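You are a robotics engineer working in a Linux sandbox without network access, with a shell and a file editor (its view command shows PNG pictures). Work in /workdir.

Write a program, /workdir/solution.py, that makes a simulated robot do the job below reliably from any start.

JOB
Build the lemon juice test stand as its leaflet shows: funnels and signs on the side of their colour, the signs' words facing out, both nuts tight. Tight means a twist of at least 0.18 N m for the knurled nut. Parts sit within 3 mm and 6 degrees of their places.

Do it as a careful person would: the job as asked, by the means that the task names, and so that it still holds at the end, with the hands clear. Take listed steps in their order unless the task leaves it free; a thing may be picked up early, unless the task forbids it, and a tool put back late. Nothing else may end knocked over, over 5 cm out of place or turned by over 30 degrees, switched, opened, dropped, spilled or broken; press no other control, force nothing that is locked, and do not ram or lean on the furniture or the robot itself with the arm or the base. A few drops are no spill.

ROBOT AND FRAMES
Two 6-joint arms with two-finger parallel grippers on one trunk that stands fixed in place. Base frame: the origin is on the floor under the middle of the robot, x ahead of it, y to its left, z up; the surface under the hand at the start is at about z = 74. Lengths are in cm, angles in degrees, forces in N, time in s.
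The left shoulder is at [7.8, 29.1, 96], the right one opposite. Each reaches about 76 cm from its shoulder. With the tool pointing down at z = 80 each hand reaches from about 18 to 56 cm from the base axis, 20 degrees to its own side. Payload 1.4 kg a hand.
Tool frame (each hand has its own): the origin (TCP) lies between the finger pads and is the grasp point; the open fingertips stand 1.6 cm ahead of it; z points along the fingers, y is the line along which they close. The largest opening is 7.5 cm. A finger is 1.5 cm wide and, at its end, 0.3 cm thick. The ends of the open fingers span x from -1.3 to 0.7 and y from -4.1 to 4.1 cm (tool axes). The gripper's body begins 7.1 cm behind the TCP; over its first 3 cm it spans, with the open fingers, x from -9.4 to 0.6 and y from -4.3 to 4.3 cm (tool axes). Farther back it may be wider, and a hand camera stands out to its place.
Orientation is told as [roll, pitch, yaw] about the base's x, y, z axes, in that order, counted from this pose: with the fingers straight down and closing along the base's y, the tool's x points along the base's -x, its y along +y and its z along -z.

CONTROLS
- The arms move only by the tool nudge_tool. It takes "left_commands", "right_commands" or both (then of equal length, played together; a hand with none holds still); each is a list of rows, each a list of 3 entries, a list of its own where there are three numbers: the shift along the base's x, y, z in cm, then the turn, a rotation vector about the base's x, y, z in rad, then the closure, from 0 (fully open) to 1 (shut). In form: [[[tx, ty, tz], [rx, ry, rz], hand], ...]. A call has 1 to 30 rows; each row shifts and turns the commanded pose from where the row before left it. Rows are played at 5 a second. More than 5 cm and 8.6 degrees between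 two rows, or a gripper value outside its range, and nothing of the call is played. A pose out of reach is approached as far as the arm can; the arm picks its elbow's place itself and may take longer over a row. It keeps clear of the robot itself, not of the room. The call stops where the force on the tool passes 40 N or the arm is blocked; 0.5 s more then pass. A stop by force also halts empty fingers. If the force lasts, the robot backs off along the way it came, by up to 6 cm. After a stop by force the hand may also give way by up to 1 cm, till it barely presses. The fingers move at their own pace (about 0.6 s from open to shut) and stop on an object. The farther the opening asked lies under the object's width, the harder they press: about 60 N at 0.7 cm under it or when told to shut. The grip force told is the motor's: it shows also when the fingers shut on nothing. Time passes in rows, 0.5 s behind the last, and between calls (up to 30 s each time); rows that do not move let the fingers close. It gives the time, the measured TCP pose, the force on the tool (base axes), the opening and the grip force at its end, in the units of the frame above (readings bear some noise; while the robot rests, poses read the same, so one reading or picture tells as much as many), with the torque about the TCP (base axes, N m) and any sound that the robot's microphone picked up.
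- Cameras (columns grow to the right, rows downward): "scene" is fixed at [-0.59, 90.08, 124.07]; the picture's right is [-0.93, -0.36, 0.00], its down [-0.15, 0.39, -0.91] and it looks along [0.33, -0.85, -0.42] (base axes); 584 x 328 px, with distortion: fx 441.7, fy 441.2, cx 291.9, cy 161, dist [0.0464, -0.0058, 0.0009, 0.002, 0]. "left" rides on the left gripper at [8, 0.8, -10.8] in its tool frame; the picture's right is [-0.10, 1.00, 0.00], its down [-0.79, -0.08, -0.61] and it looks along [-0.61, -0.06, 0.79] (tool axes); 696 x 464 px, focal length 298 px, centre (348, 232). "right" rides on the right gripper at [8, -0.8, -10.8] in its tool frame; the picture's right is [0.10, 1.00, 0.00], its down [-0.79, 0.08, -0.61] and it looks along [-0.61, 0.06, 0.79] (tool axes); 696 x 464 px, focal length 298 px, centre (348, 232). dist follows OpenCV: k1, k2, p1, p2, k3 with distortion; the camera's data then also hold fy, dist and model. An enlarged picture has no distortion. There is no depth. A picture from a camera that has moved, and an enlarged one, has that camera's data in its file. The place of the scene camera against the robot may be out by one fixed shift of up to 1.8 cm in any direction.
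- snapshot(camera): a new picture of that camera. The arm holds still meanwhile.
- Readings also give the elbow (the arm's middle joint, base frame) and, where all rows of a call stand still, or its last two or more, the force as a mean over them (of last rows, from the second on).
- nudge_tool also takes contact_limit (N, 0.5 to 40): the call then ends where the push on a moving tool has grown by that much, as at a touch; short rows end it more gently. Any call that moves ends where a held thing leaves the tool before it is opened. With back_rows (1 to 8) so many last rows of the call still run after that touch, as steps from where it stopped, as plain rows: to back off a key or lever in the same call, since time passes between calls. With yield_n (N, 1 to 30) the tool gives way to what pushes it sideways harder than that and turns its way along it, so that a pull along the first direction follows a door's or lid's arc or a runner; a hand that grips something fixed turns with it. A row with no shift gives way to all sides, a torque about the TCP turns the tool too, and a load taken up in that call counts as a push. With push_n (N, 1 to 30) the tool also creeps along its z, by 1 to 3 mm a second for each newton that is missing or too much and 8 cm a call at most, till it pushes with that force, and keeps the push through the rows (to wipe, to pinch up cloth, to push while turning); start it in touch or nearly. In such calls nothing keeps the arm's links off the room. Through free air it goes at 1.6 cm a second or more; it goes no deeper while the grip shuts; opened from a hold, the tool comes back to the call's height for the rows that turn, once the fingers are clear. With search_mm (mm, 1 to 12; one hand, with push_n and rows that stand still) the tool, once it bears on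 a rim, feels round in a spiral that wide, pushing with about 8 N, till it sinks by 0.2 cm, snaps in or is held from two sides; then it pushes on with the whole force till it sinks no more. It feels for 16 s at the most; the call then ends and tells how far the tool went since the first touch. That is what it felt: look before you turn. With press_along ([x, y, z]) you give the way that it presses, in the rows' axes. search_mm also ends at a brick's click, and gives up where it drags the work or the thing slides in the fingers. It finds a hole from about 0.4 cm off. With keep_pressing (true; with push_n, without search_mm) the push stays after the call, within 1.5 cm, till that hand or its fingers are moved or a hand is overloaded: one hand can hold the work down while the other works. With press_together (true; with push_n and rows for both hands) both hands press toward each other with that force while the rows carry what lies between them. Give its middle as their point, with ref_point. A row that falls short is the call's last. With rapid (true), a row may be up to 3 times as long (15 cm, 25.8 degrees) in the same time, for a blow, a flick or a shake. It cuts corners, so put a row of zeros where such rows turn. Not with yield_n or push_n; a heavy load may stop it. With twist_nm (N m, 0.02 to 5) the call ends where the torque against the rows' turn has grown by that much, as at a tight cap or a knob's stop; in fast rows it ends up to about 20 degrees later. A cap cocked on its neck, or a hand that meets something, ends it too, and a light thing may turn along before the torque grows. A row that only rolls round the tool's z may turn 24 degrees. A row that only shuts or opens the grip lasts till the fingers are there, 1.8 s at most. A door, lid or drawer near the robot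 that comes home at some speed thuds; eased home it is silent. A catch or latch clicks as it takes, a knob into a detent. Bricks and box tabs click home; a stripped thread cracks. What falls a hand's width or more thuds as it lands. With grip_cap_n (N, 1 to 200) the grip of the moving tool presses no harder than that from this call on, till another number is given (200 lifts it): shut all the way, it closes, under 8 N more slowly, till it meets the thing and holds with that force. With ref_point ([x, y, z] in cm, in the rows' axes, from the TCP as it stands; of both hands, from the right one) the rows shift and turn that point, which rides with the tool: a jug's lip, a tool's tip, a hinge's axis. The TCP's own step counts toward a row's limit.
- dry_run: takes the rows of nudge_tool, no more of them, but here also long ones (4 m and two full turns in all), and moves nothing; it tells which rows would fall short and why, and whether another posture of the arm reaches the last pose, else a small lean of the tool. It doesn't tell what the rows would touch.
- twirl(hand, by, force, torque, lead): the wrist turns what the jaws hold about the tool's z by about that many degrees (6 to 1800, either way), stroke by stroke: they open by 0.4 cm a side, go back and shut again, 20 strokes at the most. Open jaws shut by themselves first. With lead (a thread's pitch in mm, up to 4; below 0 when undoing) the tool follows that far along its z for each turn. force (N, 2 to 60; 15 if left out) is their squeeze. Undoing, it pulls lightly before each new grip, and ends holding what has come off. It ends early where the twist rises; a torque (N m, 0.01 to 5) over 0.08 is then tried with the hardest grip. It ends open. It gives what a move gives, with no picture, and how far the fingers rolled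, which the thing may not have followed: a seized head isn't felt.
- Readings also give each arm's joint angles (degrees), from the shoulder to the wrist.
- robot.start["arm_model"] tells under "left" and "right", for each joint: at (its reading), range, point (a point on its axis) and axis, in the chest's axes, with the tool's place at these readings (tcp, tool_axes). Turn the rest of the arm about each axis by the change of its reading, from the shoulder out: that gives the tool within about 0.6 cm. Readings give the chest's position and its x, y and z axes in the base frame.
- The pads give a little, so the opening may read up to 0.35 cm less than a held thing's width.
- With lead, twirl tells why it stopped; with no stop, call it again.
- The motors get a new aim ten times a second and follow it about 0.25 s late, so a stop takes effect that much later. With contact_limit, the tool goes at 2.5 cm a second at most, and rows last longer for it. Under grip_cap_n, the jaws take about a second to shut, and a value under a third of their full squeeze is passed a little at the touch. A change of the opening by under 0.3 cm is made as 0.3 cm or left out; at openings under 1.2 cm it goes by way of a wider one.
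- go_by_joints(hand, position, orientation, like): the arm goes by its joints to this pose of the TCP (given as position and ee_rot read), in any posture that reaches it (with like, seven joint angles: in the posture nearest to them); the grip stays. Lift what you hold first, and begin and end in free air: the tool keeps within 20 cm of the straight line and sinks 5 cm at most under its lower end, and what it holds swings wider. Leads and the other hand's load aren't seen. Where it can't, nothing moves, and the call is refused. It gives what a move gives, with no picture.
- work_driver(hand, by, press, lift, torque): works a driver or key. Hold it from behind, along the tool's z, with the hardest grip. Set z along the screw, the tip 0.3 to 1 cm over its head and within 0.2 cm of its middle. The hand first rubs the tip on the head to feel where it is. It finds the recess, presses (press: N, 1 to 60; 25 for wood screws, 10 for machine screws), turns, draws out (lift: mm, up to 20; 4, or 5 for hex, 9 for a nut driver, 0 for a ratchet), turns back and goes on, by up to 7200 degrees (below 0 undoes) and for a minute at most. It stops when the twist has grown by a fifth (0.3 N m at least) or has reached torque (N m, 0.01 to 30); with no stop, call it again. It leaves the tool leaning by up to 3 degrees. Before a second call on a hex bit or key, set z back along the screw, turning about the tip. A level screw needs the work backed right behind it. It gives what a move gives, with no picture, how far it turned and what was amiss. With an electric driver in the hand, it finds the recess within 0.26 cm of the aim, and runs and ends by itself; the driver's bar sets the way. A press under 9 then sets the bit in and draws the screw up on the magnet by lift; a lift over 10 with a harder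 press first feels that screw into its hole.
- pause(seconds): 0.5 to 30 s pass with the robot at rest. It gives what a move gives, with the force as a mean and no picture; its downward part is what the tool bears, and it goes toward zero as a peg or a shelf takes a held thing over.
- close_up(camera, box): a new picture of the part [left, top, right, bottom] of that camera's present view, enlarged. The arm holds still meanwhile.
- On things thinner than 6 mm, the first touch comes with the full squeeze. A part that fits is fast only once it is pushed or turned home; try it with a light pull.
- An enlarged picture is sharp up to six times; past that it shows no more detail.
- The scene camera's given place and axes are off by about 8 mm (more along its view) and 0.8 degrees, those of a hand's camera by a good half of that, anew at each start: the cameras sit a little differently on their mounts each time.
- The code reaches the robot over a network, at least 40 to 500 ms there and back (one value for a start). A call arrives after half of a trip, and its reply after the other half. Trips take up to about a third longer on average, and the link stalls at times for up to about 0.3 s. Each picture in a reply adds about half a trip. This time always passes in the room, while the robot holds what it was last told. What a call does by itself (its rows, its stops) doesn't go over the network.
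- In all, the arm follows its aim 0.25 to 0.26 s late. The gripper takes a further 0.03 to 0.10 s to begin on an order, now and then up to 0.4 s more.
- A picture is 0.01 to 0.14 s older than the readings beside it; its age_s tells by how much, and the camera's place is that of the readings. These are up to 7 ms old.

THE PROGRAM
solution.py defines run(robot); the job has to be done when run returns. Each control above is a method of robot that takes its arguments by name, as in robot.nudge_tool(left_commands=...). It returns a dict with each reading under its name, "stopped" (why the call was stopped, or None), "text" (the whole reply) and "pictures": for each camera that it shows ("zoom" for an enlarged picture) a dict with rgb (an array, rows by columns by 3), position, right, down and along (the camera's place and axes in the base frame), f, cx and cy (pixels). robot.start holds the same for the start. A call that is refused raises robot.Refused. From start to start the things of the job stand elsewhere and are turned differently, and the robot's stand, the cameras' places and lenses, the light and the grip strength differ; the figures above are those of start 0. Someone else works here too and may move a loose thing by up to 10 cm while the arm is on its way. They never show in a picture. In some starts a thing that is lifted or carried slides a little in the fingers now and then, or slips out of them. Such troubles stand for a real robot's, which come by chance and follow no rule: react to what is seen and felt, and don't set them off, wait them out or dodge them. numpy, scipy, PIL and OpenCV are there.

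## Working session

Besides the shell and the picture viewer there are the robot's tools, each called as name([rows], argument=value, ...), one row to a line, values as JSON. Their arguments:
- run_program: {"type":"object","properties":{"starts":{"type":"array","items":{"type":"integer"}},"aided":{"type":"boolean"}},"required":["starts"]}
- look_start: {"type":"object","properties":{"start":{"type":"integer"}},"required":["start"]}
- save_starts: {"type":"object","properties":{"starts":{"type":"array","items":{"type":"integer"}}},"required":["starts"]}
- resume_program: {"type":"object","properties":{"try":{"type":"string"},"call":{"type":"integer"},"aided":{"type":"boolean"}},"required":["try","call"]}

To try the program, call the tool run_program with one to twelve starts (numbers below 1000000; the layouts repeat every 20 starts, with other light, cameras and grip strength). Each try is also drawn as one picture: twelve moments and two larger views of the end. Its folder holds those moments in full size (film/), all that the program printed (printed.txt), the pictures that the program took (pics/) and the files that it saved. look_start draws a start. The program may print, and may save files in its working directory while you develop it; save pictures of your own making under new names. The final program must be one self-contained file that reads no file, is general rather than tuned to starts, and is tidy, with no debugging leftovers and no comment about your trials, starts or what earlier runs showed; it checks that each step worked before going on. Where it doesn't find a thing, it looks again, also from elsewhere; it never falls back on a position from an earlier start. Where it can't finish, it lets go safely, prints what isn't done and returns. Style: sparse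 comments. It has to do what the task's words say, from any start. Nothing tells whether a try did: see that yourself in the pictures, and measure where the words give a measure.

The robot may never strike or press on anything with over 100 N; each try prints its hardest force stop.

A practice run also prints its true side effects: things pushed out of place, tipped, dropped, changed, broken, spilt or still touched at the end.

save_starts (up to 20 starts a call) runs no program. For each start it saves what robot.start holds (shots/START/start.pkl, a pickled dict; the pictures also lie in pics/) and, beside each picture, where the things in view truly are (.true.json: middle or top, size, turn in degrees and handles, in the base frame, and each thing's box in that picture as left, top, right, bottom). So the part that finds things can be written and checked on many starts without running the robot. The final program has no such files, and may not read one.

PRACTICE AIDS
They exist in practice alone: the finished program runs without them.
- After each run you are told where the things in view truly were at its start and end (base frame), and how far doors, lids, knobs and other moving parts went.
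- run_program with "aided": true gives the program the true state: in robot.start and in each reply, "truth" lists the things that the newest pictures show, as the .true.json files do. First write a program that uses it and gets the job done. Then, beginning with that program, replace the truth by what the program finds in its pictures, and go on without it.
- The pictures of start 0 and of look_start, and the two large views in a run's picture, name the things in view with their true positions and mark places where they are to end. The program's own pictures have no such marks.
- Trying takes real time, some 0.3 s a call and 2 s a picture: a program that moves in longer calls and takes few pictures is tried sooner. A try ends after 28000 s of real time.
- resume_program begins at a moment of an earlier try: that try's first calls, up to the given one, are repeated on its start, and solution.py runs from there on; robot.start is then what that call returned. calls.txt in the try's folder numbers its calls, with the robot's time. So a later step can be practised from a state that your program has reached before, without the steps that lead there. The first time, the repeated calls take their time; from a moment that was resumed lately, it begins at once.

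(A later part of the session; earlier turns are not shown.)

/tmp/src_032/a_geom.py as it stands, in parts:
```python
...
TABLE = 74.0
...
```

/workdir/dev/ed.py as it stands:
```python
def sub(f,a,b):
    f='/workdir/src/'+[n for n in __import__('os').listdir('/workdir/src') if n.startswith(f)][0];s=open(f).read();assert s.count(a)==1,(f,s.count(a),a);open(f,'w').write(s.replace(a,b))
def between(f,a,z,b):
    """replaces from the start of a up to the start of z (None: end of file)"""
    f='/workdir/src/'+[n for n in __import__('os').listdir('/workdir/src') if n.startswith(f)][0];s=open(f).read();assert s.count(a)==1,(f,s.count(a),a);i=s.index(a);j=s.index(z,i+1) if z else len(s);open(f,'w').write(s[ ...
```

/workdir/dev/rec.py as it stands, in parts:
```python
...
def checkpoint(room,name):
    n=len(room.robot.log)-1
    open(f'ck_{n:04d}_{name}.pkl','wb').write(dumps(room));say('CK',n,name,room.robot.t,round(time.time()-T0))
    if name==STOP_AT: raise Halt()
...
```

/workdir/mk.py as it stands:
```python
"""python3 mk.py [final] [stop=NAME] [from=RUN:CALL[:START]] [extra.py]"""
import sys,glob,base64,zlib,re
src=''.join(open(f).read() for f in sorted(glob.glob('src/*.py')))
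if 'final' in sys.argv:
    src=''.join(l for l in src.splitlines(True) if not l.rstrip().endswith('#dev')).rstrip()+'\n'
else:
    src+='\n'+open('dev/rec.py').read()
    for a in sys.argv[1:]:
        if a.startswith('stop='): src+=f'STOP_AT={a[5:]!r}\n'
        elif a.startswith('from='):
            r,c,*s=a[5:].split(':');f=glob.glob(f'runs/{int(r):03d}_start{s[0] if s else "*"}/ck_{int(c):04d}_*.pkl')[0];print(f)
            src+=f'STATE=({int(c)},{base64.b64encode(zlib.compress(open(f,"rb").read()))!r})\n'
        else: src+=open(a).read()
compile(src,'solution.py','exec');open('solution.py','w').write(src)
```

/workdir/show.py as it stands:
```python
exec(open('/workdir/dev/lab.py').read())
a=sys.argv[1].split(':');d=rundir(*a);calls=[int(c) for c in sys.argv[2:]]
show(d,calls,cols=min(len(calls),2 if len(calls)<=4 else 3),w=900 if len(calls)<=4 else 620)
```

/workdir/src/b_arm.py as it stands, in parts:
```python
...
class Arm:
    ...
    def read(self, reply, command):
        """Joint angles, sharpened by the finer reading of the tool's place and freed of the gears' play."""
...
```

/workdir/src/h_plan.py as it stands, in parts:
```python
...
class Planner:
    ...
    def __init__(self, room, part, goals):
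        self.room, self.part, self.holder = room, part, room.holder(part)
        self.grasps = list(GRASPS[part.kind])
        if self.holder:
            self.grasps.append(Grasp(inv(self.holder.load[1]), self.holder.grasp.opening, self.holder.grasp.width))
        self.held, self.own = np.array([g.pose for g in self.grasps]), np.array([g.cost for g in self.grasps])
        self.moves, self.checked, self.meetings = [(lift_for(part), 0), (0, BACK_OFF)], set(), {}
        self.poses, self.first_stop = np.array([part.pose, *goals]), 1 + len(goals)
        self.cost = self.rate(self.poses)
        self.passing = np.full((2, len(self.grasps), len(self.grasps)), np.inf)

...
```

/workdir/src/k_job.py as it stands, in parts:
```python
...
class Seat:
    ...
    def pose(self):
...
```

```bash
cd /workdir && cat > /tmp/e3.py <<'E'
exec(open('/workdir/dev/ed.py').read())
sub('h_','''        self.poses, self.first_stop = np.array([part.pose, *goals]), 1 + len(goals)
''','''        self.poses, self.first_stop = np.array([part.pose, *goals]), 1 + len(goals)
        self.poses[0, 2, 3] = max(part.pose[2, 3], TABLE)
''')
E
python3 /tmp/e3.py; sed -i 's/round(time.time()-T0))/round(time.time()-T0),round(time.process_time()))/' dev/rec.py
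(timeout 560 python3 dev/mock.py 2 | tail -2 | cut -c1-200) & (timeout 560 python3 dev/mock.py 11 | tail -50 | cut -c1-200) ; wait; python3 mk.py
```

```text
1092.300000000003 717 cone [('seat', 'left', 35, [49.26, 13.92]))]
layout 2 sim 1116 calls 732 cpu 13
0 0 red sign [('pick', 'left', 21, [55.9, 34.4])), ('air', 'right', 180, [36.19, -2.14])), ('air', 'left', 35, [36.43, -2.22])), ('seat', 'left', 35, [64.01,  8.71]))]
17.4 13 red sign [('air', 'right', 180, [30.64, -2.27])), ('air', 'left', 35, [36.43, -2.22])), ('seat', 'left', 35, [64.01,  8.71]))]
46.1 27 red sign [('air', 'left', 35, [36.43, -2.22])), ('seat', 'left', 35, [64.01,  8.71]))]
80.9 42 red sign [('seat', 'left', 35, [64.01,  8.71]))]
123.19999999999996 72 blue sign [('pick', 'left', 21, [55.5, 25.6])), ('air', 'right', 138, [37.68, -2.14])), ('air', 'left', 56, [36.21, -1.83])), ('seat', 'left', 56, [ 60.26, -12.57]))]
132.69999999999993 80 blue sign [('air', 'right', 138, [37.68, -2.14])), ('air', 'left', 56, [36.21, -1.83])), ('seat', 'left', 56, [ 60.26, -12.57]))]
157.89999999999995 93 blue sign [('air', 'left', 56, [36.21, -1.83])), ('seat', 'left', 56, [ 60.26, -12.57]))]
192.6999999999999 108 blue sign [('seat', 'left', 56, [ 60.26, -12.57]))]
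221.99999999999986 128 glass [('pick', 'left', 28, [30.5, -6.9])), ('seat', 'left', 28, [57.92,  4.09]))]
232.09999999999985 136 glass [('seat', 'left', 28, [57.92,  4.09]))]
258.69999999999976 163 post [('pick', 'left', 28, [61.3, 26.1])), ('seat', 'left', 28, [43. , 41.5]))]
268.7999999999998 171 post [('seat', 'left', 28, [43. , 41.5]))]
282.39999999999975 179 glass [('pick', 'left', 56, [76.3, 28.4])), ('seat', 'left', 56, [56.11, -6.15]))]
294.49999999999966 187 glass [('seat', 'left', 56, [56.11, -6.15]))]
321.1999999999998 213 post [('pick', 'left', 28, [61.7, 33.3])), ('seat', 'left', 28, [59.19, 11.28]))]
333.49999999999983 221 post [('seat', 'left', 28, [59.19, 11.28]))]
349.7999999999998 239 post [('pick', 'left', 56, [42.96, 41.47])), ('seat', 'left', 56, [ 54.84, -13.34]))]
367.59999999999974 248 post [('seat', 'left', 56, [ 54.84, -13.34]))]
400.9 276 bridge [('pick', 'left', 42, [41.,  0.])), ('seat', 'left', 42, [57.02, -1.03]))]
410.0 284 bridge [('seat', 'left', 42, [57.02, -1.03]))]
426.2 304 nut [('pick', 'left', 28, [41.1, 17.7])), ('seat', 'left', 28, [59.19, 11.28]))]
436.09999999999997 312 nut [('seat', 'left', 28, [59.19, 11.28]))]
633.4000000000007 426 nut [('pick', 'left', 7, [39.2, 35.1])), ('table', 'left', 7, [37. , -0.5])), ('pick', 'right', 15, [37. , -0.5])), ('seat', 'right', 15, [ 54.84, -13.34]))]
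643.3000000000006 434 nut [('table', 'left', 7, [37. , -0.5])), ('pick', 'right', 15, [37. , -0.5])), ('seat', 'right', 15, [ 54.84, -13.34]))]
655.3000000000008 442 nut [('pick', 'right', 15, [36.95, -0.4 ])), ('seat', 'right', 15, [ 54.84, -13.34]))]
670.7000000000007 451 nut [('seat', 'right', 15, [ 54.84, -13.34]))]
872.9000000000041 568 red funnel [('pick', 'right', 42, [ 64.05, -30.73])), ('seat', 'right', 42, [57.92,  4.09]))]
883.8000000000042 576 red funnel [('seat', 'right', 42, [57.92,  4.09]))]
913.2000000000045 603 blue funnel [('pick', 'right', 56, [ 70.49, -46.39])), ('seat', 'right', 56, [56.11, -6.15]))]
924.5000000000045 611 blue funnel [('seat', 'right', 56, [56.11, -6.15]))]
951.1000000000048 636 sieve [('pick', 'right', 7, [ 50.5, -24.3])), ('table', 'right', 7, [40. , -6.5])), ('pick', 'left', 35, [40. , -6.5])), ('seat', 'left', 35, [57.92,  4.09]))]
962.0000000000048 644 sieve [('table', 'right', 7, [40. , -6.5])), ('pick', 'left', 35, [40. , -6.5])), ('seat', 'left', 35, [57.92,  4.09]))]
977.9000000000049 653 sieve [('pick', 'left', 35, [39.96, -6.54])), ('seat', 'left', 35, [57.92,  4.09]))]
993.5000000000049 662 sieve [('seat', 'left', 35, [57.92,  4.09]))]
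1010.700000000005 676 sieve [('pick', 'right', 35, [ 45.6, -47.4])), ('seat', 'right', 35, [56.11, -6.15]))]
1025.5000000000052 685 sieve [('seat', 'right', 35, [56.11, -6.15]))]
1052.9000000000049 707 cone [('pick', 'left', 35, [ 31.7, -15.3])), ('seat', 'left', 35, [57.92,  4.09]))]
1069.500000000005 716 cone [('seat', 'left', 35, [57.92,  4.09]))]
1084.000000000005 721 cone [('seat', 'left', 35, [57.92,  4.09]))]
1109.1000000000051 736 cone [('pick', 'right', 35, [ 37.8, -30. ])), ('seat', 'right', 35, [56.11, -6.15]))]
1125.5000000000055 745 cone [('seat', 'right', 35, [56.11, -6.15]))]
1136.5000000000055 749 cone [('seat', 'right', 35, [56.11, -6.15]))]
layout 11 sim 1160 calls 764 cpu 59
```

run_program(starts=[22,31,33,20], aided=true)

```text
start 22: the program ran to its end; ended at 1743 s after 838 calls; force stops 0; side effects: none; picture: runs/039_start22/film.png
truly, at the start (base frame, cm): marble slab middle [47.9, 8.8, 75.1], turned -94.0 degrees; funnel bridge middle [32.6, 8.6, 74.6], turned -101.0 degrees; square post middle [49.1, 39.5, 81.4], turned -84.0 degrees; test glass middle [22.8, 22.5, 77.8], turned 170.0 degrees; blue sign middle [44.2, 31.0, 77.7], turned -84.0 degrees; blue funnel middle [63.2, -26.7, 76.7], turned 7.0 degrees; pip sieve middle [39.8, -14.0, 75.6], turned -93.0 degrees; reamer cone middle [29.8, -19.7, 76.7], turned 104.0 degrees; square post middle [49.9, 32.4, 81.4], turned -84.0 degrees; test glass middle [59.0, 50.7, 77.8], turned 119.0 degrees; red sign middle [43.2, 39.7, 77.7], turned -84.0 degrees; red funnel middle [51.6, -12.6, 76.7], turned -93.0 degrees; pip sieve middle [40.3, -30.5, 75.6], turned 64.0 degrees; reamer cone middle [26.3, -28.1, 76.7], turned -52.0 degrees; knurled nut middle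 [22.8, 14.8, 74.8], turned -20.0 degrees; knurled nut middle [30.6, 26.9, 74.8], turned -155.0 degrees
truly, at the end (base frame, cm): marble slab middle [47.9, 8.8, 75.1], turned -94.0 degrees; funnel bridge middle [48.9, 8.7, 87.0], turned -93.0 degrees; square post middle [49.8, 21.1, 81.6], turned -95.0 degrees; test glass middle [48.5, 3.6, 79.3], turned 106.0 degrees; blue sign middle [44.5, 19.8, 77.5], turned -94.0 degrees; blue funnel middle [48.3, 13.9, 87.9], turned -94.0 degrees; pip sieve middle [48.6, 3.6, 91.2], turned -4.0 degrees; reamer cone middle [48.6, 3.6, 92.7], turned 86.0 degrees; square post middle [48.1, -3.7, 81.6], turned -96.0 degrees; test glass middle [49.3, 14.0, 79.3], turned 86.0 degrees; red sign middle [43.0, -1.7, 77.5], turned -94.0 degrees; red funnel middle [47.6, 3.7, 87.9], turned -94.0 degrees; pip sieve middle [49.2, 13.8, 91.2], turned 175.0 degrees; reamer cone middle [49.3, 13.8, 92.7], turned -5.0 degrees; knurled nut middle [48.1, -3.7, 88.4], turned -70.0 degrees; knurled nut middle [49.8, 21.1, 88.4], turned 82.0 degrees
The stand is built.

start 31: the program ran to its end; ended at 2343 s after 1061 calls; force stops 2, the hardest at 40 N; side effects: none; picture: runs/039_start31/film.png
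truly, at the start (base frame, cm): marble slab middle [58.0, -1.2, 75.1], turned 80.0 degrees; funnel bridge middle [41.0, 0.0, 74.6], turned -95.0 degrees; square post middle [61.7, 33.3, 81.4], turned -93.0 degrees; test glass middle [30.5, -6.9, 77.8], turned -15.0 degrees; blue sign middle [55.5, 25.6, 77.7], turned -93.0 degrees; blue funnel middle [71.3, -45.9, 76.7], turned 121.0 degrees; pip sieve middle [50.5, -24.3, 75.6], turned -109.0 degrees; reamer cone middle [31.7, -15.3, 76.7], turned -78.0 degrees; square post middle [61.3, 26.1, 81.4], turned -93.0 degrees; red sign middle [55.9, 34.4, 77.7], turned -93.0 degrees; red funnel middle [65.0, -30.8, 76.7], turned 86.0 degrees; pip sieve middle [45.6, -47.4, 75.6], turned 3.0 degrees; reamer cone middle [37.8, -30.0, 76.7], turned 153.0 degrees; knurled nut middle [41.1, 17.7, 74.8], turned -1.0 degrees; knurled nut middle [39.2, 35.1, 74.8], turned 98.0 degrees; post holder middle [58.8, 29.9, 75.2], turned -93.0 degrees
truly, at the end (base frame, cm): marble slab middle [58.0, -1.2, 75.1], turned 80.0 degrees; funnel bridge middle [57.0, -1.0, 87.0], turned -100.0 degrees; square post middle [59.1, 11.3, 81.6], turned -101.0 degrees; test glass middle [57.8, 4.2, 79.3], turned 22.0 degrees; blue sign middle [60.3, -12.5, 77.5], turned 80.0 degrees; blue funnel middle [56.9, -6.3, 87.9], turned 80.0 degrees; pip sieve middle [57.9, 4.3, 91.2], turned -10.0 degrees; reamer cone middle [57.9, 4.3, 92.7], turned -10.0 degrees; square post middle [54.8, -13.3, 81.6], turned -102.0 degrees; test glass middle [56.0, -6.0, 79.3], turned -84.0 degrees; red sign middle [64.0, 8.8, 77.5], turned 80.0 degrees; red funnel middle [58.7, 4.1, 87.9], turned 82.0 degrees; pip sieve middle [56.0, -6.2, 91.2], turned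 -10.0 degrees; reamer cone middle [56.0, -6.2, 92.7], turned 170.0 degrees; knurled nut middle [59.1, 11.3, 88.4], turned -10.0 degrees; knurled nut middle [54.8, -13.3, 88.4], turned 168.0 degrees
The stand is built.

start 33: the program ran to its end; ended at 2377 s after 1231 calls; force stops 0; side effects: none; picture: runs/039_start33/film.png
truly, at the start (base frame, cm): marble slab middle [63.7, 3.2, 75.1], turned 94.0 degrees; funnel bridge middle [47.8, 8.5, 74.6], turned -77.0 degrees; square post middle [65.9, 32.9, 81.4], turned -93.0 degrees; test glass middle [42.6, 30.6, 77.8], turned 28.0 degrees; blue sign middle [59.7, 25.2, 77.7], turned -93.0 degrees; blue funnel middle [68.9, -35.6, 76.7], turned 107.0 degrees; pip sieve middle [52.6, -24.9, 75.6], turned -69.0 degrees; reamer cone middle [45.6, -13.4, 76.7], turned -91.0 degrees; square post middle [65.5, 25.7, 81.4], turned -93.0 degrees; test glass middle [52.3, 35.1, 77.8], turned -139.0 degrees; red sign middle [60.1, 34.0, 77.7], turned -93.0 degrees; red funnel middle [67.7, -22.1, 76.7], turned 124.0 degrees; pip sieve middle [52.7, -43.4, 75.6], turned 151.0 degrees; reamer cone middle [35.3, -4.6, 76.7], turned -138.0 degrees; knurled nut middle [52.6, 27.6, 74.8], turned -127.0 degrees; knurled nut middle [42.7, 43.1, 74.8], turned -141.0 degrees
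truly, at the end (base frame, cm): marble slab middle [63.7, 3.3, 75.1], turned 94.0 degrees; funnel bridge middle [62.8, 3.2, 87.0], turned -86.0 degrees; square post middle [63.5, -9.2, 81.6], turned -178.0 degrees; test glass middle [63.0, -1.9, 79.3], turned 2.0 degrees; blue sign middle [68.3, -7.4, 77.5], turned 94.0 degrees; blue funnel middle [64.1, -1.9, 87.9], turned 95.0 degrees; pip sieve middle [62.3, 8.4, 91.2], turned 3.0 degrees; reamer cone middle [62.4, 8.3, 92.7], turned 3.0 degrees; square post middle [61.9, 15.6, 81.6], turned -87.0 degrees; test glass middle [62.4, 8.4, 79.3], turned -165.0 degrees; red sign middle [67.3, 14.3, 77.5], turned 94.0 degrees; red funnel middle [63.3, 8.4, 87.9], turned 93.0 degrees; pip sieve middle [63.3, -2.0, 91.2], turned -176.0 degrees; reamer cone middle [63.3, -2.0, 92.7], turned -176.0 degrees; knurled nut middle [61.9, 15.6, 88.4], turned -163.0 degrees; knurled nut middle [63.5, -9.2, 88.4], turned 122.0 degrees
The stand is built.

start 20: the program ran to its end; ended at 1310 s after 1045 calls; force stops 0; side effects: none; picture: runs/039_start20/film.png
truly, at the start (base frame, cm): marble slab middle [44.0, 4.0, 75.1], turned -101.0 degrees; funnel bridge middle [30.9, 4.5, 74.6], turned -90.0 degrees; square post middle [52.0, 36.6, 81.4], turned -79.0 degrees; test glass middle [27.8, 44.2, 77.8], turned -43.0 degrees; blue sign middle [47.8, 27.7, 77.7], turned -79.0 degrees; blue funnel middle [66.7, -37.2, 76.7], turned -74.0 degrees; pip sieve middle [36.3, -21.1, 75.6], turned 177.0 degrees; reamer cone middle [21.5, 0.7, 76.7], turned 163.0 degrees; square post middle [53.3, 29.5, 81.4], turned -79.0 degrees; test glass middle [27.2, 35.1, 77.8], turned 159.0 degrees; red sign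 middle [46.1, 36.3, 77.7], turned -79.0 degrees; red funnel middle [53.4, -21.8, 76.7], turned -118.0 degrees; pip sieve middle [30.1, -34.3, 75.6], turned -23.0 degrees; reamer cone middle [40.6, -33.1, 76.7], turned -130.0 degrees; knurled nut middle [35.6, 23.3, 74.8], turned -103.0 degrees; knurled nut middle [23.8, 7.9, 74.8], turned 1.0 degrees
truly, at the end (base frame, cm): marble slab middle [44.0, 4.0, 75.1], turned -101.0 degrees; funnel bridge middle [30.9, 4.5, 74.6], turned -90.0 degrees; square post middle [52.0, 36.6, 81.4], turned -79.0 degrees; test glass middle [45.9, 8.9, 79.3], turned -101.0 degrees; blue sign middle [41.9, 15.4, 77.5], turned -101.0 degrees; blue funnel middle [66.7, -37.2, 76.7], turned -74.0 degrees; pip sieve middle [36.3, -21.1, 75.6], turned 177.0 degrees; reamer cone middle [21.5, 0.7, 76.7], turned 163.0 degrees; square post middle [21.8, -20.1, 74.9], turned 87.0 degrees; test glass middle [44.0, -1.3, 79.3], turned 104.0 degrees; red sign middle [37.8, -5.8, 77.5], turned -101.0 degrees; red funnel middle [53.4, -21.8, 76.7], turned -118.0 degrees; pip sieve middle [30.1, -34.3, 75.6], turned -23.0 degrees; reamer cone middle [40.6, -33.1, 76.7], turned -130.0 degrees; knurled nut middle [35.6, 23.3, 74.8], turned -103.0 degrees; knurled nut middle [23.8, 7.9, 74.8], turned 1.0 degrees
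Stopped: the post could not be put in its place.
Not done: post on the red side, post on the blue side, bridge, nut on the red side, nut on the blue side, funnel on the red side, funnel on the blue side, sieve on the red side, sieve on the blue side, cone on the red side, cone on the blue side
```

```bash
cd /workdir; for s in 22 31 33 20; do echo == $s; grep "TROUBLE\|CK\|RESET\|STOP\|tighten\|SOUND\|DROP\|again\|MISSED\|False" runs/039_start$s/say.txt | cut -c1-150 | head -60; done
```

```text
== 22
CK 46 survey 101.1 115 31
CK 92 sign1 192.8 182 34
CK 123 sign-1 235.6 210 36
CK 154 glass1 281.1 234 38
CK 194 glass-1 341.2 265 39
CK 228 post1 390.4 290 41
CK 255 post-1 430.9 327 43
CK 297 bridge0 489.6 374 46
    found again [21.13  6.3 ]
    TROUBLE the nut was not where it had been
   STOP 453 stopped in row 5 (right hand): the torque grew by the amount asked; the commanded pose is now the measured one
   RESET []
   tighten 8.0 0.0 2.31
   tighten 16.0 0.3 2.3
CK 466 nut1 916.6 631 59
   STOP 572 stopped in row 5 (left hand): the torque grew by the amount asked; the commanded pose is now the measured one
   RESET []
   tighten 8.0 0.22 2.31
   tighten 16.0 0.25 2.31
   tighten 24.0 0.37 2.31
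CK 586 nut-1 1254.1 787 62
CK 619 funnel1 1306.0 811 63
CK 670 funnel-1 1409.1 851 67
CK 698 sieve1 1460.5 873 68
CK 752 sieve-1 1563.6 917 71
CK 789 cone1 1640.5 954 72
    found again [ 25.48 -28.77]
    TROUBLE the cone was not where it had been
CK 837 cone-1 1737.3 999 75
== 31
CK 46 survey 103.9 114 32
CK 107 sign1 279.9 228 42
CK 169 sign-1 428.1 310 50
CK 200 glass1 475.7 348 52
   STOP 204 stopped in row 1 (left hand): the force on the tool passed its limit at 40 N (the readings are from after the stop); the commanded pose is
   RESET []
    TROUBLE the fingers missed the glass
   STOP 247 stopped in row 28 (left hand): the force on the tool passed its limit at 40 N (the readings are from after the stop); the commanded pose i
   RESET []
    TROUBLE stopped in row 28 (left hand): the force on the tool passed its limit at 40 N (the readings are from after the stop); the commanded pose i
   STOP 261 stopped in row 6 (left hand): the arm was blocked; the commanded pose is now the measured one
   RESET []
CK 288 glass-1 669.4 508 115
CK 341 post1 748.9 543 118
CK 376 post-1 810.3 580 120
CK 417 bridge0 869.0 605 122
   STOP 598 stopped in row 11 (left hand): the held thing left the tool; the commanded pose is now the measured one
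   RESET []
   STOP 605 stopped in row 7 (left hand): the torque grew by the amount asked; the commanded pose is now the measured one
   RESET []
   tighten 8.0 0.32 2.48
CK 617 nut1 1352.9 817 127
   STOP 788 stopped in row 1 (right hand): the held thing left the tool; the commanded pose is now the measured one
   RESET []
   STOP 794 stopped in row 7 (right hand): the torque grew by the amount asked; the commanded pose is now the measured one
   RESET []
   tighten 8.0 0.03 2.4
   tighten 16.0 0.29 2.31
   tighten 24.0 0.48 2.31
CK 808 nut-1 1855.6 1059 134
CK 842 funnel1 1908.3 1084 135
    TROUBLE the blue funnel was not where it had been
CK 890 funnel-1 1993.2 1132 138
CK 939 sieve1 2091.5 1179 141
CK 967 sieve-1 2143.9 1204 142
CK 1026 cone1 2262.5 1254 145
CK 1060 cone-1 2338.0 1291 146
== 33
CK 46 survey 95.9 109 32
CK 112 sign1 270.3 223 42
CK 185 sign-1 441.2 324 52
CK 218 glass1 491.3 366 54
CK 253 glass-1 545.3 413 57
CK 290 post1 595.1 458 59
CK 341 post-1 675.7 503 62
CK 549 bridge0 933.5 652 72
   STOP 714 stopped in row 11 (left hand): the torque grew by the amount asked; the commanded pose is now the measured one
   RESET []
   tighten 8.0 0.38 2.35
CK 726 nut1 1372.9 850 77
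   STOP 942 stopped in row 15 (right hand): the held thing left the tool; the commanded pose is now the measured one
   RESET []
   STOP 949 stopped in row 11 (right hand): the held thing left the tool; the commanded pose is now the measured one
   RESET []
   STOP 958 stopped in row 12 (right hand): the held thing left the tool; the commanded pose is now the measured one
   RESET []
   STOP 965 stopped in row 12 (right hand): the held thing left the tool; the commanded pose is now the measured one
   RESET []
   STOP 972 stopped in row 11 (right hand): the torque grew by the amount asked; the commanded pose is now the measured one
   RESET []
   tighten 8.0 0.28 2.4
   tighten 16.0 0.47 2.4
CK 985 nut-1 1946.2 1153 85
    TROUBLE the red funnel was not where it had been
CK 1026 funnel1 2011.3 1183 87
CK 1058 funnel-1 2057.6 1206 88
CK 1112 sieve1 2147.1 1243 91
CK 1147 sieve-1 2205.7 1269 92
CK 1198 cone1 2304.7 1313 94
CK 1230 cone-1 2371.2 1344 96
== 20
CK 46 survey 89.3 103 31
CK 163 sign1 239.3 221 38
CK 243 sign-1 326.3 271 42
CK 278 glass1 371.6 298 43
CK 308 glass-1 411.7 331 46
    TROUBLE the post does not go in
    TROUBLE the post does not go in
    TROUBLE the post does not go in
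    TROUBLE the post does not go in
    found again [ 25.   -16.82]
    TROUBLE the post was not where it had been
    found again [ 25.23 -16.93]
    TROUBLE the post was not where it had been
    TROUBLE the post was not where it had been
    TROUBLE the post was not where it had been
    TROUBLE the post was not where it had been
    TROUBLE the fingers missed the post
    TROUBLE the post is not to be found
    TROUBLE the post is not to be found
    TROUBLE the post is not to be found
    TROUBLE the post is not to be found
    TROUBLE the post is not to be found
    TROUBLE the post is not to be found
    TROUBLE the post is not to be found
    TROUBLE the post is not to be found
```

```bash
cd /workdir && sed -n '/CK 308/,$p' runs/039_start20/say.txt | cut -c1-190 | head -75
```

```text
CK 308 glass-1 411.7 331 46
411.7 309 post [('pick', 'left', 21, [51.92, 29.68])), ('seat', 'left', 21, [41.57, -8.55]))]
    see post 0.87 0.78 60 [ 0.19  0.19  0.02 -0.04  0.11 -0.1 ]
    came [ 0.15  0.15  0.08  0.07  0.   -0.18]
     trim 1 [ 0.07 -0.01 -0.01 -0.61  0.13 -0.41]
    width 1.74
    held post 0.78 0.54 43 [ 0.02 -0.07 -0.07  0.42  0.71 -0.09]
    held post 0.62 0.49 57 [ 0.42  0.15 -0.07 -0.91  2.18  0.5 ]
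424.8 318 post [('seat', 'left', 24, [41.57, -8.55]))]
    held post 0.68 0.43 57 [ 0.06  0.04  0.   -0.3   1.11 -0.05]
    base slab 0.91 0.85 145 [ 0.03 -0.05  0.01 -0.28  0.09 -0.  ]
    came [-0.04 -0.02  2.28  0.29  0.06  0.02]
     trim 1 [-0.17  0.27 -0.74  0.09  0.43 -0.1 ]
    held post 0.69 0.49 57 [-0.03  0.    0.02 -0.02 -0.21 -0.  ]
    base slab 0.89 0.83 146 [-0.07 -0.02 -0.02 -0.01 -0.08  0.  ]
     trim 3 [-0.2   0.21 -0.82  0.03  0.43 -0.06]
    probe 1.6 [ 0.19 -0.24  2.28 -0.01 -0.41  0.04]
    wiggle [ 0.17 -0.35  2.28 -0.05 -0.42 -0.05]
    held post 0.67 0.5 57 [ 0.01  0.    0.   -0.01  0.03 -0.01]
    base slab 0.89 0.86 149 [-0.02 -0.16 -0.05 -0.04 -0.04 -0.17]
    seen [ 0.22 -0.19  2.31  0.   -0.34  0.14]
    TRUE [('square post', [52.0, 36.6, 81.4], -79.0, 0), ('square post', [42.9, -8.7, 83.2], -100.0, 4), ('post holder', [50.0, 32.6, 75.2], -79.0, 0)]
    came [ 0.33 -0.14  2.4  -0.23 -0.5   0.03]
     trim 2 [-0.2   0.19 -0.76  0.4   0.28  0.05]
    held post 0.67 0.52 57 [-0.02 -0.    0.    0.01 -0.05 -0.01]
    base slab 0.89 0.84 150 [ 0.02  0.17  0.04 -0.02  0.05  0.09]
     trim 1 [-0.13  0.2  -0.78  0.04  0.4   0.07]
    probe 1.6 [ 0.11 -0.24  2.27 -0.04 -0.29 -0.11]
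    wiggle [ 0.09 -0.36  2.3  -0.16 -0.29 -0.16]
    held post 0.67 0.52 57 [-0.01  0.   -0.   -0.04  0.    0.01]
    base slab 0.89 0.84 147 [-0.02 -0.17 -0.02 -0.03 -0.06 -0.08]
    seen [ 0.14 -0.19  2.33 -0.09 -0.24 -0.07]
    TRUE [('square post', [52.0, 36.6, 81.4], -79.0, 0), ('square post', [42.8, -8.7, 83.2], -100.0, 4), ('post holder', [50.0, 32.6, 75.2], -79.0, 0)]
    came [ 0.13 -0.16  2.36 -0.   -0.23 -0.  ]
     trim 2 [-0.06  0.14 -0.84  0.02  0.16 -0.35]
    held post 0.67 0.55 57 [ 0.   -0.    0.01  0.03 -0.02 -0.03]
    base slab 0.89 0.84 148 [-0.02  0.06  0.06  0.06 -0.03 -0.04]
     trim 0 [-0.2   0.23 -0.83  0.14  0.15 -0.43]
    probe 1.6 [ 0.1  -0.17  2.24 -0.04  0.05  0.49]
    wiggle [ 0.12 -0.24  2.25 -0.1   0.02  0.54]
    held post 0.68 0.53 57 [ 0.01  0.   -0.01 -0.02  0.11 -0.  ]
    base slab 0.88 0.83 151 [ 0.01 -0.05 -0.07 -0.06  0.05  0.05]
    seen [ 0.09 -0.19  2.3  -0.01  0.08  0.5 ]
    TRUE [('square post', [52.0, 36.6, 81.4], -79.0, 0), ('square post', [42.8, -8.7, 83.2], -100.0, 3), ('post holder', [50.0, 32.6, 75.2], -79.0, 0)]
    held post 0.69 0.47 57 [-0.   -0.01  0.02  0.03  0.2  -0.1 ]
    base slab 0.89 0.83 155 [ 0.04  0.03  0.06  0.06 -0.03  0.03]
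    came [ 0.05 -0.03  2.18 -0.05 -0.06 -0.01]
     trim 2 [-0.06  0.05 -0.63  0.09  0.09 -0.05]
    held post 0.66 0.56 57 [ 0.06  0.03 -0.04 -0.19  0.44  0.08]
    base slab 0.91 0.86 147 [-0.06  0.06 -0.01  0.03 -0.01  0.01]
     trim 6 [-0.12  0.13 -0.76  0.24 -0.29 -1.5 ]
    probe 1.6 [ 0.11 -0.1   2.18 -0.13  0.37  1.52]
    wiggle [ 0.12 -0.16  2.21 -0.17  0.35  1.5 ]
    held post 0.69 0.6 57 [ 0.    0.   -0.   -0.03  0.08 -0.01]
    base slab 0.89 0.84 152 [ 0.02 -0.11 -0.04 -0.07  0.02 -0.08]
    seen [ 0.12 -0.04  2.24 -0.06  0.41  1.6 ]
    TRUE [('square post', [52.0, 36.6, 81.4], -79.0, 0), ('square post', [42.8, -8.6, 83.2], -99.0, 4), ('post holder', [50.0, 32.6, 75.2], -79.0, 0)]
    came [ 0.04 -0.2   2.37 -0.18 -0.37  0.06]
     trim 2 [-0.24  0.34 -0.93  0.4   0.81 -0.14]
    held post 0.71 0.59 57 [-0.05 -0.01  0.03  0.05 -0.31 -0.03]
    base slab 0.89 0.84 151 [ 0.08  0.19  0.03 -0.02  0.04  0.2 ]
     trim 2 [-0.23  0.24 -0.93  0.2   1.24  0.54]
    probe 1.6 [ 0.06 -0.23  2.24 -0.07 -1.07  2.21]
    wiggle [ 0.07 -0.35  2.26 -0.19 -1.16  2.29]
    held post 0.7 0.6 57 [ 0.02 -0.   -0.01  0.01  0.13 -0.03]
    base slab 0.9 0.83 159 [-0.04 -0.15 -0.05 -0.08  0.01 -0.04]
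    seen [ 0.1  -0.2   2.29 -0.11 -1.04  2.35]
    TRUE [('square post', [52.0, 36.6, 81.4], -79.0, 0), ('square post', [42.6, -8.7, 83.2], -98.0, 5), ('post holder', [50.0, 32.6, 75.2], -79.0, 0)]
    came [ 0.01 -0.19  2.28 -0.03 -0.55  0.07]
     trim 2 [-0.09  0.16 -0.73 -0.06  0.73 -0.07]
    held post 0.73 0.57 57 [-0.02 -0.    0.01 -0.   -0.14 -0.  ]
    base slab 0.9 0.85 148 [ 0.01  0.13  0.02  0.1   0.02 -0.06]
     trim 2 [-0.18  0.23 -0.81 -0.29  0.98 -1.85]
    probe 1.6 [ 0.04 -0.24  2.28  0.35 -0.87 -1.08]
    wiggle [ 0.06 -0.34  2.3   0.22 -0.9  -1.04]
```

```bash
cd /workdir && sed -n '/CK 46/,/CK 163/p' runs/039_start20/say.txt | grep -v "held\|base" | cut -c1-190 | head -75; sed -n 1,26p runs/039_start20/say.txt | grep -v cand | cut -c1-400
```

```text
CK 46 survey 89.3 103 31
89.3 47 red sign [('pick', 'left', 21, [44.71, 36.45])), ('seat', 'left', 21, [36.69, -5.8 ]))]
    see red sign 0.97 0.96 71 [ 0.12  0.16 -0.01  0.03  0.02  0.23]
    came [-0.12 -0.04 -0.06 -0.08  0.26 -0.16]
     trim 3 [-0.07 -0.05 -0.09 -0.05  0.06 -0.21]
    width 5.55
130.0 59 red sign [('seat', 'left', 21, [36.69, -5.8 ]))]
    came [ 0.09 -0.06  1.63 -0.46 -0.13  0.07]
     trim 2 [-0.15  0.18 -0.64  0.9   0.25 -1.05]
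     trim 1 [-0.17  0.21 -0.71  0.87  0.29 -0.31]
    probe 1.0 [-0.09  0.02  0.87 -0.15  0.37  0.24]
    wiggle [-0.08 -0.03  0.87 -0.21  0.32  0.21]
    seen [-0.05  0.08  0.91 -0.26  0.25  0.22]
    TRUE [('blue sign', [47.8, 27.7, 77.7], -79.0, 0), ('red sign', [37.7, -5.7, 78.5], -101.0, 0)]
    came [-0.01  0.18  1.32 -0.07  0.27  0.34]
     trim 1 [-0.06  0.13 -0.38  0.76 -0.35 -0.2 ]
     trim 1 [-0.1   0.13 -0.37  0.52  0.19 -0.31]
    probe 1.0 [-0.07 -0.02  0.88 -0.15  0.18  0.22]
    wiggle [-0.08 -0.11  0.86 -0.24  0.15  0.15]
    seen [-0.04  0.01  0.91 -0.17  0.19  0.13]
    TRUE [('blue sign', [47.8, 27.7, 77.7], -79.0, 0), ('red sign', [37.7, -5.8, 78.5], -101.0, 0)]
    came [-0.1   0.19  1.14  0.29  0.06  0.15]
     trim 2 [-0.04  0.09 -0.19  0.38  0.1  -0.02]
     trim 1 [-0.03  0.06 -0.2   0.15  0.07 -0.14]
    probe 1.0 [-0.18  0.02  0.87  0.02  0.17  0.17]
    wiggle [-0.19 -0.08  0.86 -0.08  0.17  0.08]
    seen [-0.17  0.05  0.91  0.04  0.2   0.07]
    TRUE [('blue sign', [47.8, 27.7, 77.7], -79.0, 0), ('red sign', [37.6, -5.8, 78.5], -101.0, 0)]
    came [-0.05 -0.04  1.5  -0.01 -0.07  0.13]
     trim 1 [-0.07  0.12 -0.49  0.22  0.37 -0.18]
     trim 1 [-0.1   0.15 -0.55  0.42  0.51 -0.16]
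    probe 1.0 [-0.13  0.01  0.84  0.1   0.03  0.09]
    wiggle [-0.14 -0.1   0.87 -0.02  0.02  0.  ]
    seen [-0.1   0.05  0.92  0.04 -0.03  0.08]
    TRUE [('blue sign', [47.8, 27.7, 77.7], -79.0, 0), ('red sign', [37.6, -5.8, 78.5], -101.0, 1)]
    came [-0.1  -0.05  1.39 -0.18  0.09  0.04]
     trim 2 [-0.01  0.13 -0.45  0.29  0.15 -0.11]
     trim 2 [-0.1   0.13 -0.39  0.18  0.29  0.63]
    probe 1.0 [-0.12  0.03  0.83  0.29  0.1   1.35]
    wiggle [-0.14 -0.07  0.84  0.16  0.08  1.32]
    seen [-0.11  0.03  0.9   0.22  0.07  1.39]
    TRUE [('blue sign', [47.8, 27.7, 77.7], -79.0, 0), ('red sign', [37.6, -5.8, 78.5], -100.0, 0)]
    came [-0.25  0.08  1.22  0.16  0.27 -0.05]
     trim 1 [-0.06  0.05 -0.3  -0.    0.42 -0.01]
     trim 3 [-0.06  0.09 -0.33 -0.44  0.74  0.05]
    probe 1.0 [-0.12  0.01  0.87  0.75 -0.41 -2.1 ]
    wiggle [-0.15 -0.08  0.88  0.63 -0.41 -2.1 ]
    seen [-0.13  0.04  0.93  0.73 -0.32 -2.13]
    TRUE [('blue sign', [47.8, 27.7, 77.7], -79.0, 0), ('red sign', [37.6, -5.8, 78.5], -103.0, 1)]
    came [-0.02  0.03  1.51  0.07 -0.25  0.07]
     trim 1 [-0.16  0.12 -0.58  0.27  0.55 -0.14]
     trim 2 [-0.09  0.17 -0.57  0.55  0.81 -0.11]
    probe 1.0 [-0.01 -0.01  0.76  0.07 -0.27  0.04]
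    wiggle [ 0.02 -0.08  0.42 -0.2  -0.46  0.16]
    down [ 0.03 -0.06 -0.16 -0.32 -0.7   0.12]
    seen [ 0.09  0.01 -0.09 -0.33 -0.59  0.19]
    TRUE [('blue sign', [47.8, 27.7, 77.7], -79.0, 0), ('red sign', [37.8, -5.8, 77.5], -101.0, 1)]
    see red sign 0.94 0.88 71 [-0.01 -0.    0.02 -0.76  0.11  0.79]
    result [ 0.12  0.05 -0.05  0.44  0.03  0.97] True
    TRUE [('blue sign', [47.8, 27.7, 77.7], -79.0, 0), ('red sign', [37.8, -5.8, 77.5], -101.0, 1)]
CK 163 sign1 239.3 221 38
calibrated 18 [42.79  4.06] -100.51795453491836 [[ 0.51, -0.5 ,  0.5 ,  3.11, -0.06, -0.21,  0.16, -0.09, -0.51,  0.57, -0.37, -1.13, -0.23, -0.64,  0.26]), [ 0.85, -0.02,  0.25,  1.5 ,  2.06, -1.97, -0.16,  0.09, -0.16,  0.33,  0.03, -0.51, -0.19, -0.42, -0.22])]
leaflet 1.8723915
stock [ 18.   89.  -53.5  56. ] [('slab', [42.79,  4.06]), -101), ('bridge', [29.69,  4.59]), 90), ('red funnel', [ 52.87, -21.9 ]), -116), ('blue funnel', [ 65.7 , -36.63]), -143), ('cone', [ 39.49, -33.1 ]), -8), ('cone', [20.22,  0.67]), -16), ('rack', [48.64, 32.72]), -79), ('red sign', [44.71, 36.45]), -79), ('blue sign', [46.37, 27.8 ]), -79), ('post', [50.56, 36.75]), -79), ('post', [51.92,
CK 46 survey 89.3 103 31
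```

```bash
cd /workdir && ls runs/039_start20/p3[0-3]*.png | tr '\n' ' '; python3 show.py 39:20 315 317 322 323
```

```text
runs/039_start20/p30.png runs/039_start20/p303.png runs/039_start20/p304.png runs/039_start20/p308.png runs/039_start20/p310.png runs/039_start20/p315.png runs/039_start20/p317.png runs/039_start20/p32.png runs/039_start20/p320.png runs/039_start20/p321.png runs/039_start20/p325.png runs/039_start20/p326.png runs/039_start20/p333.png runs/039_start20/p334.png [ WARN:0@0.452] global loadsave.cpp:275 findDecoder imread_('/workdir/runs/039_start20/p322.png'): can't open/read file: check file path/integrity
[ WARN:0@0.452] global loadsave.cpp:275 findDecoder imread_('/workdir/runs/039_start20/p323.png'): can't open/read file: check file path/integrity
Traceback (most recent call last):
  File "/workdir/show.py", line 3, in <module>
    show(d,calls,cols=min(len(calls),2 if len(calls)<=4 else 3),w=900 if len(calls)<=4 else 620)
    ~~~~^^^^^^^^^^^^^^^^^^^^^^^^^^^^^^^^^^^^^^^^^^^^^^^^^^^^^^^^^^^^^^^^^^^^^^^^^^^^^^^^^^^^^^^^
  File "<string>", line 74, in show
  File "/workdir/mont.py", line 6, in mont
    h=int(w*464/696);s=min(w/im.shape[1],h/im.shape[0]);im=cv2.resize(im,None,fx=s,fy=s,interpolation=cv2.INTER_AREA if s<1 else cv2.INTER_CUBIC)
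                             ^^^^^^^^
AttributeError: 'NoneType' object has no attribute 'shape'
```

```bash
cd /workdir && python3 show.py 39:20 315 317 326 334
```

```text
(no output)
```

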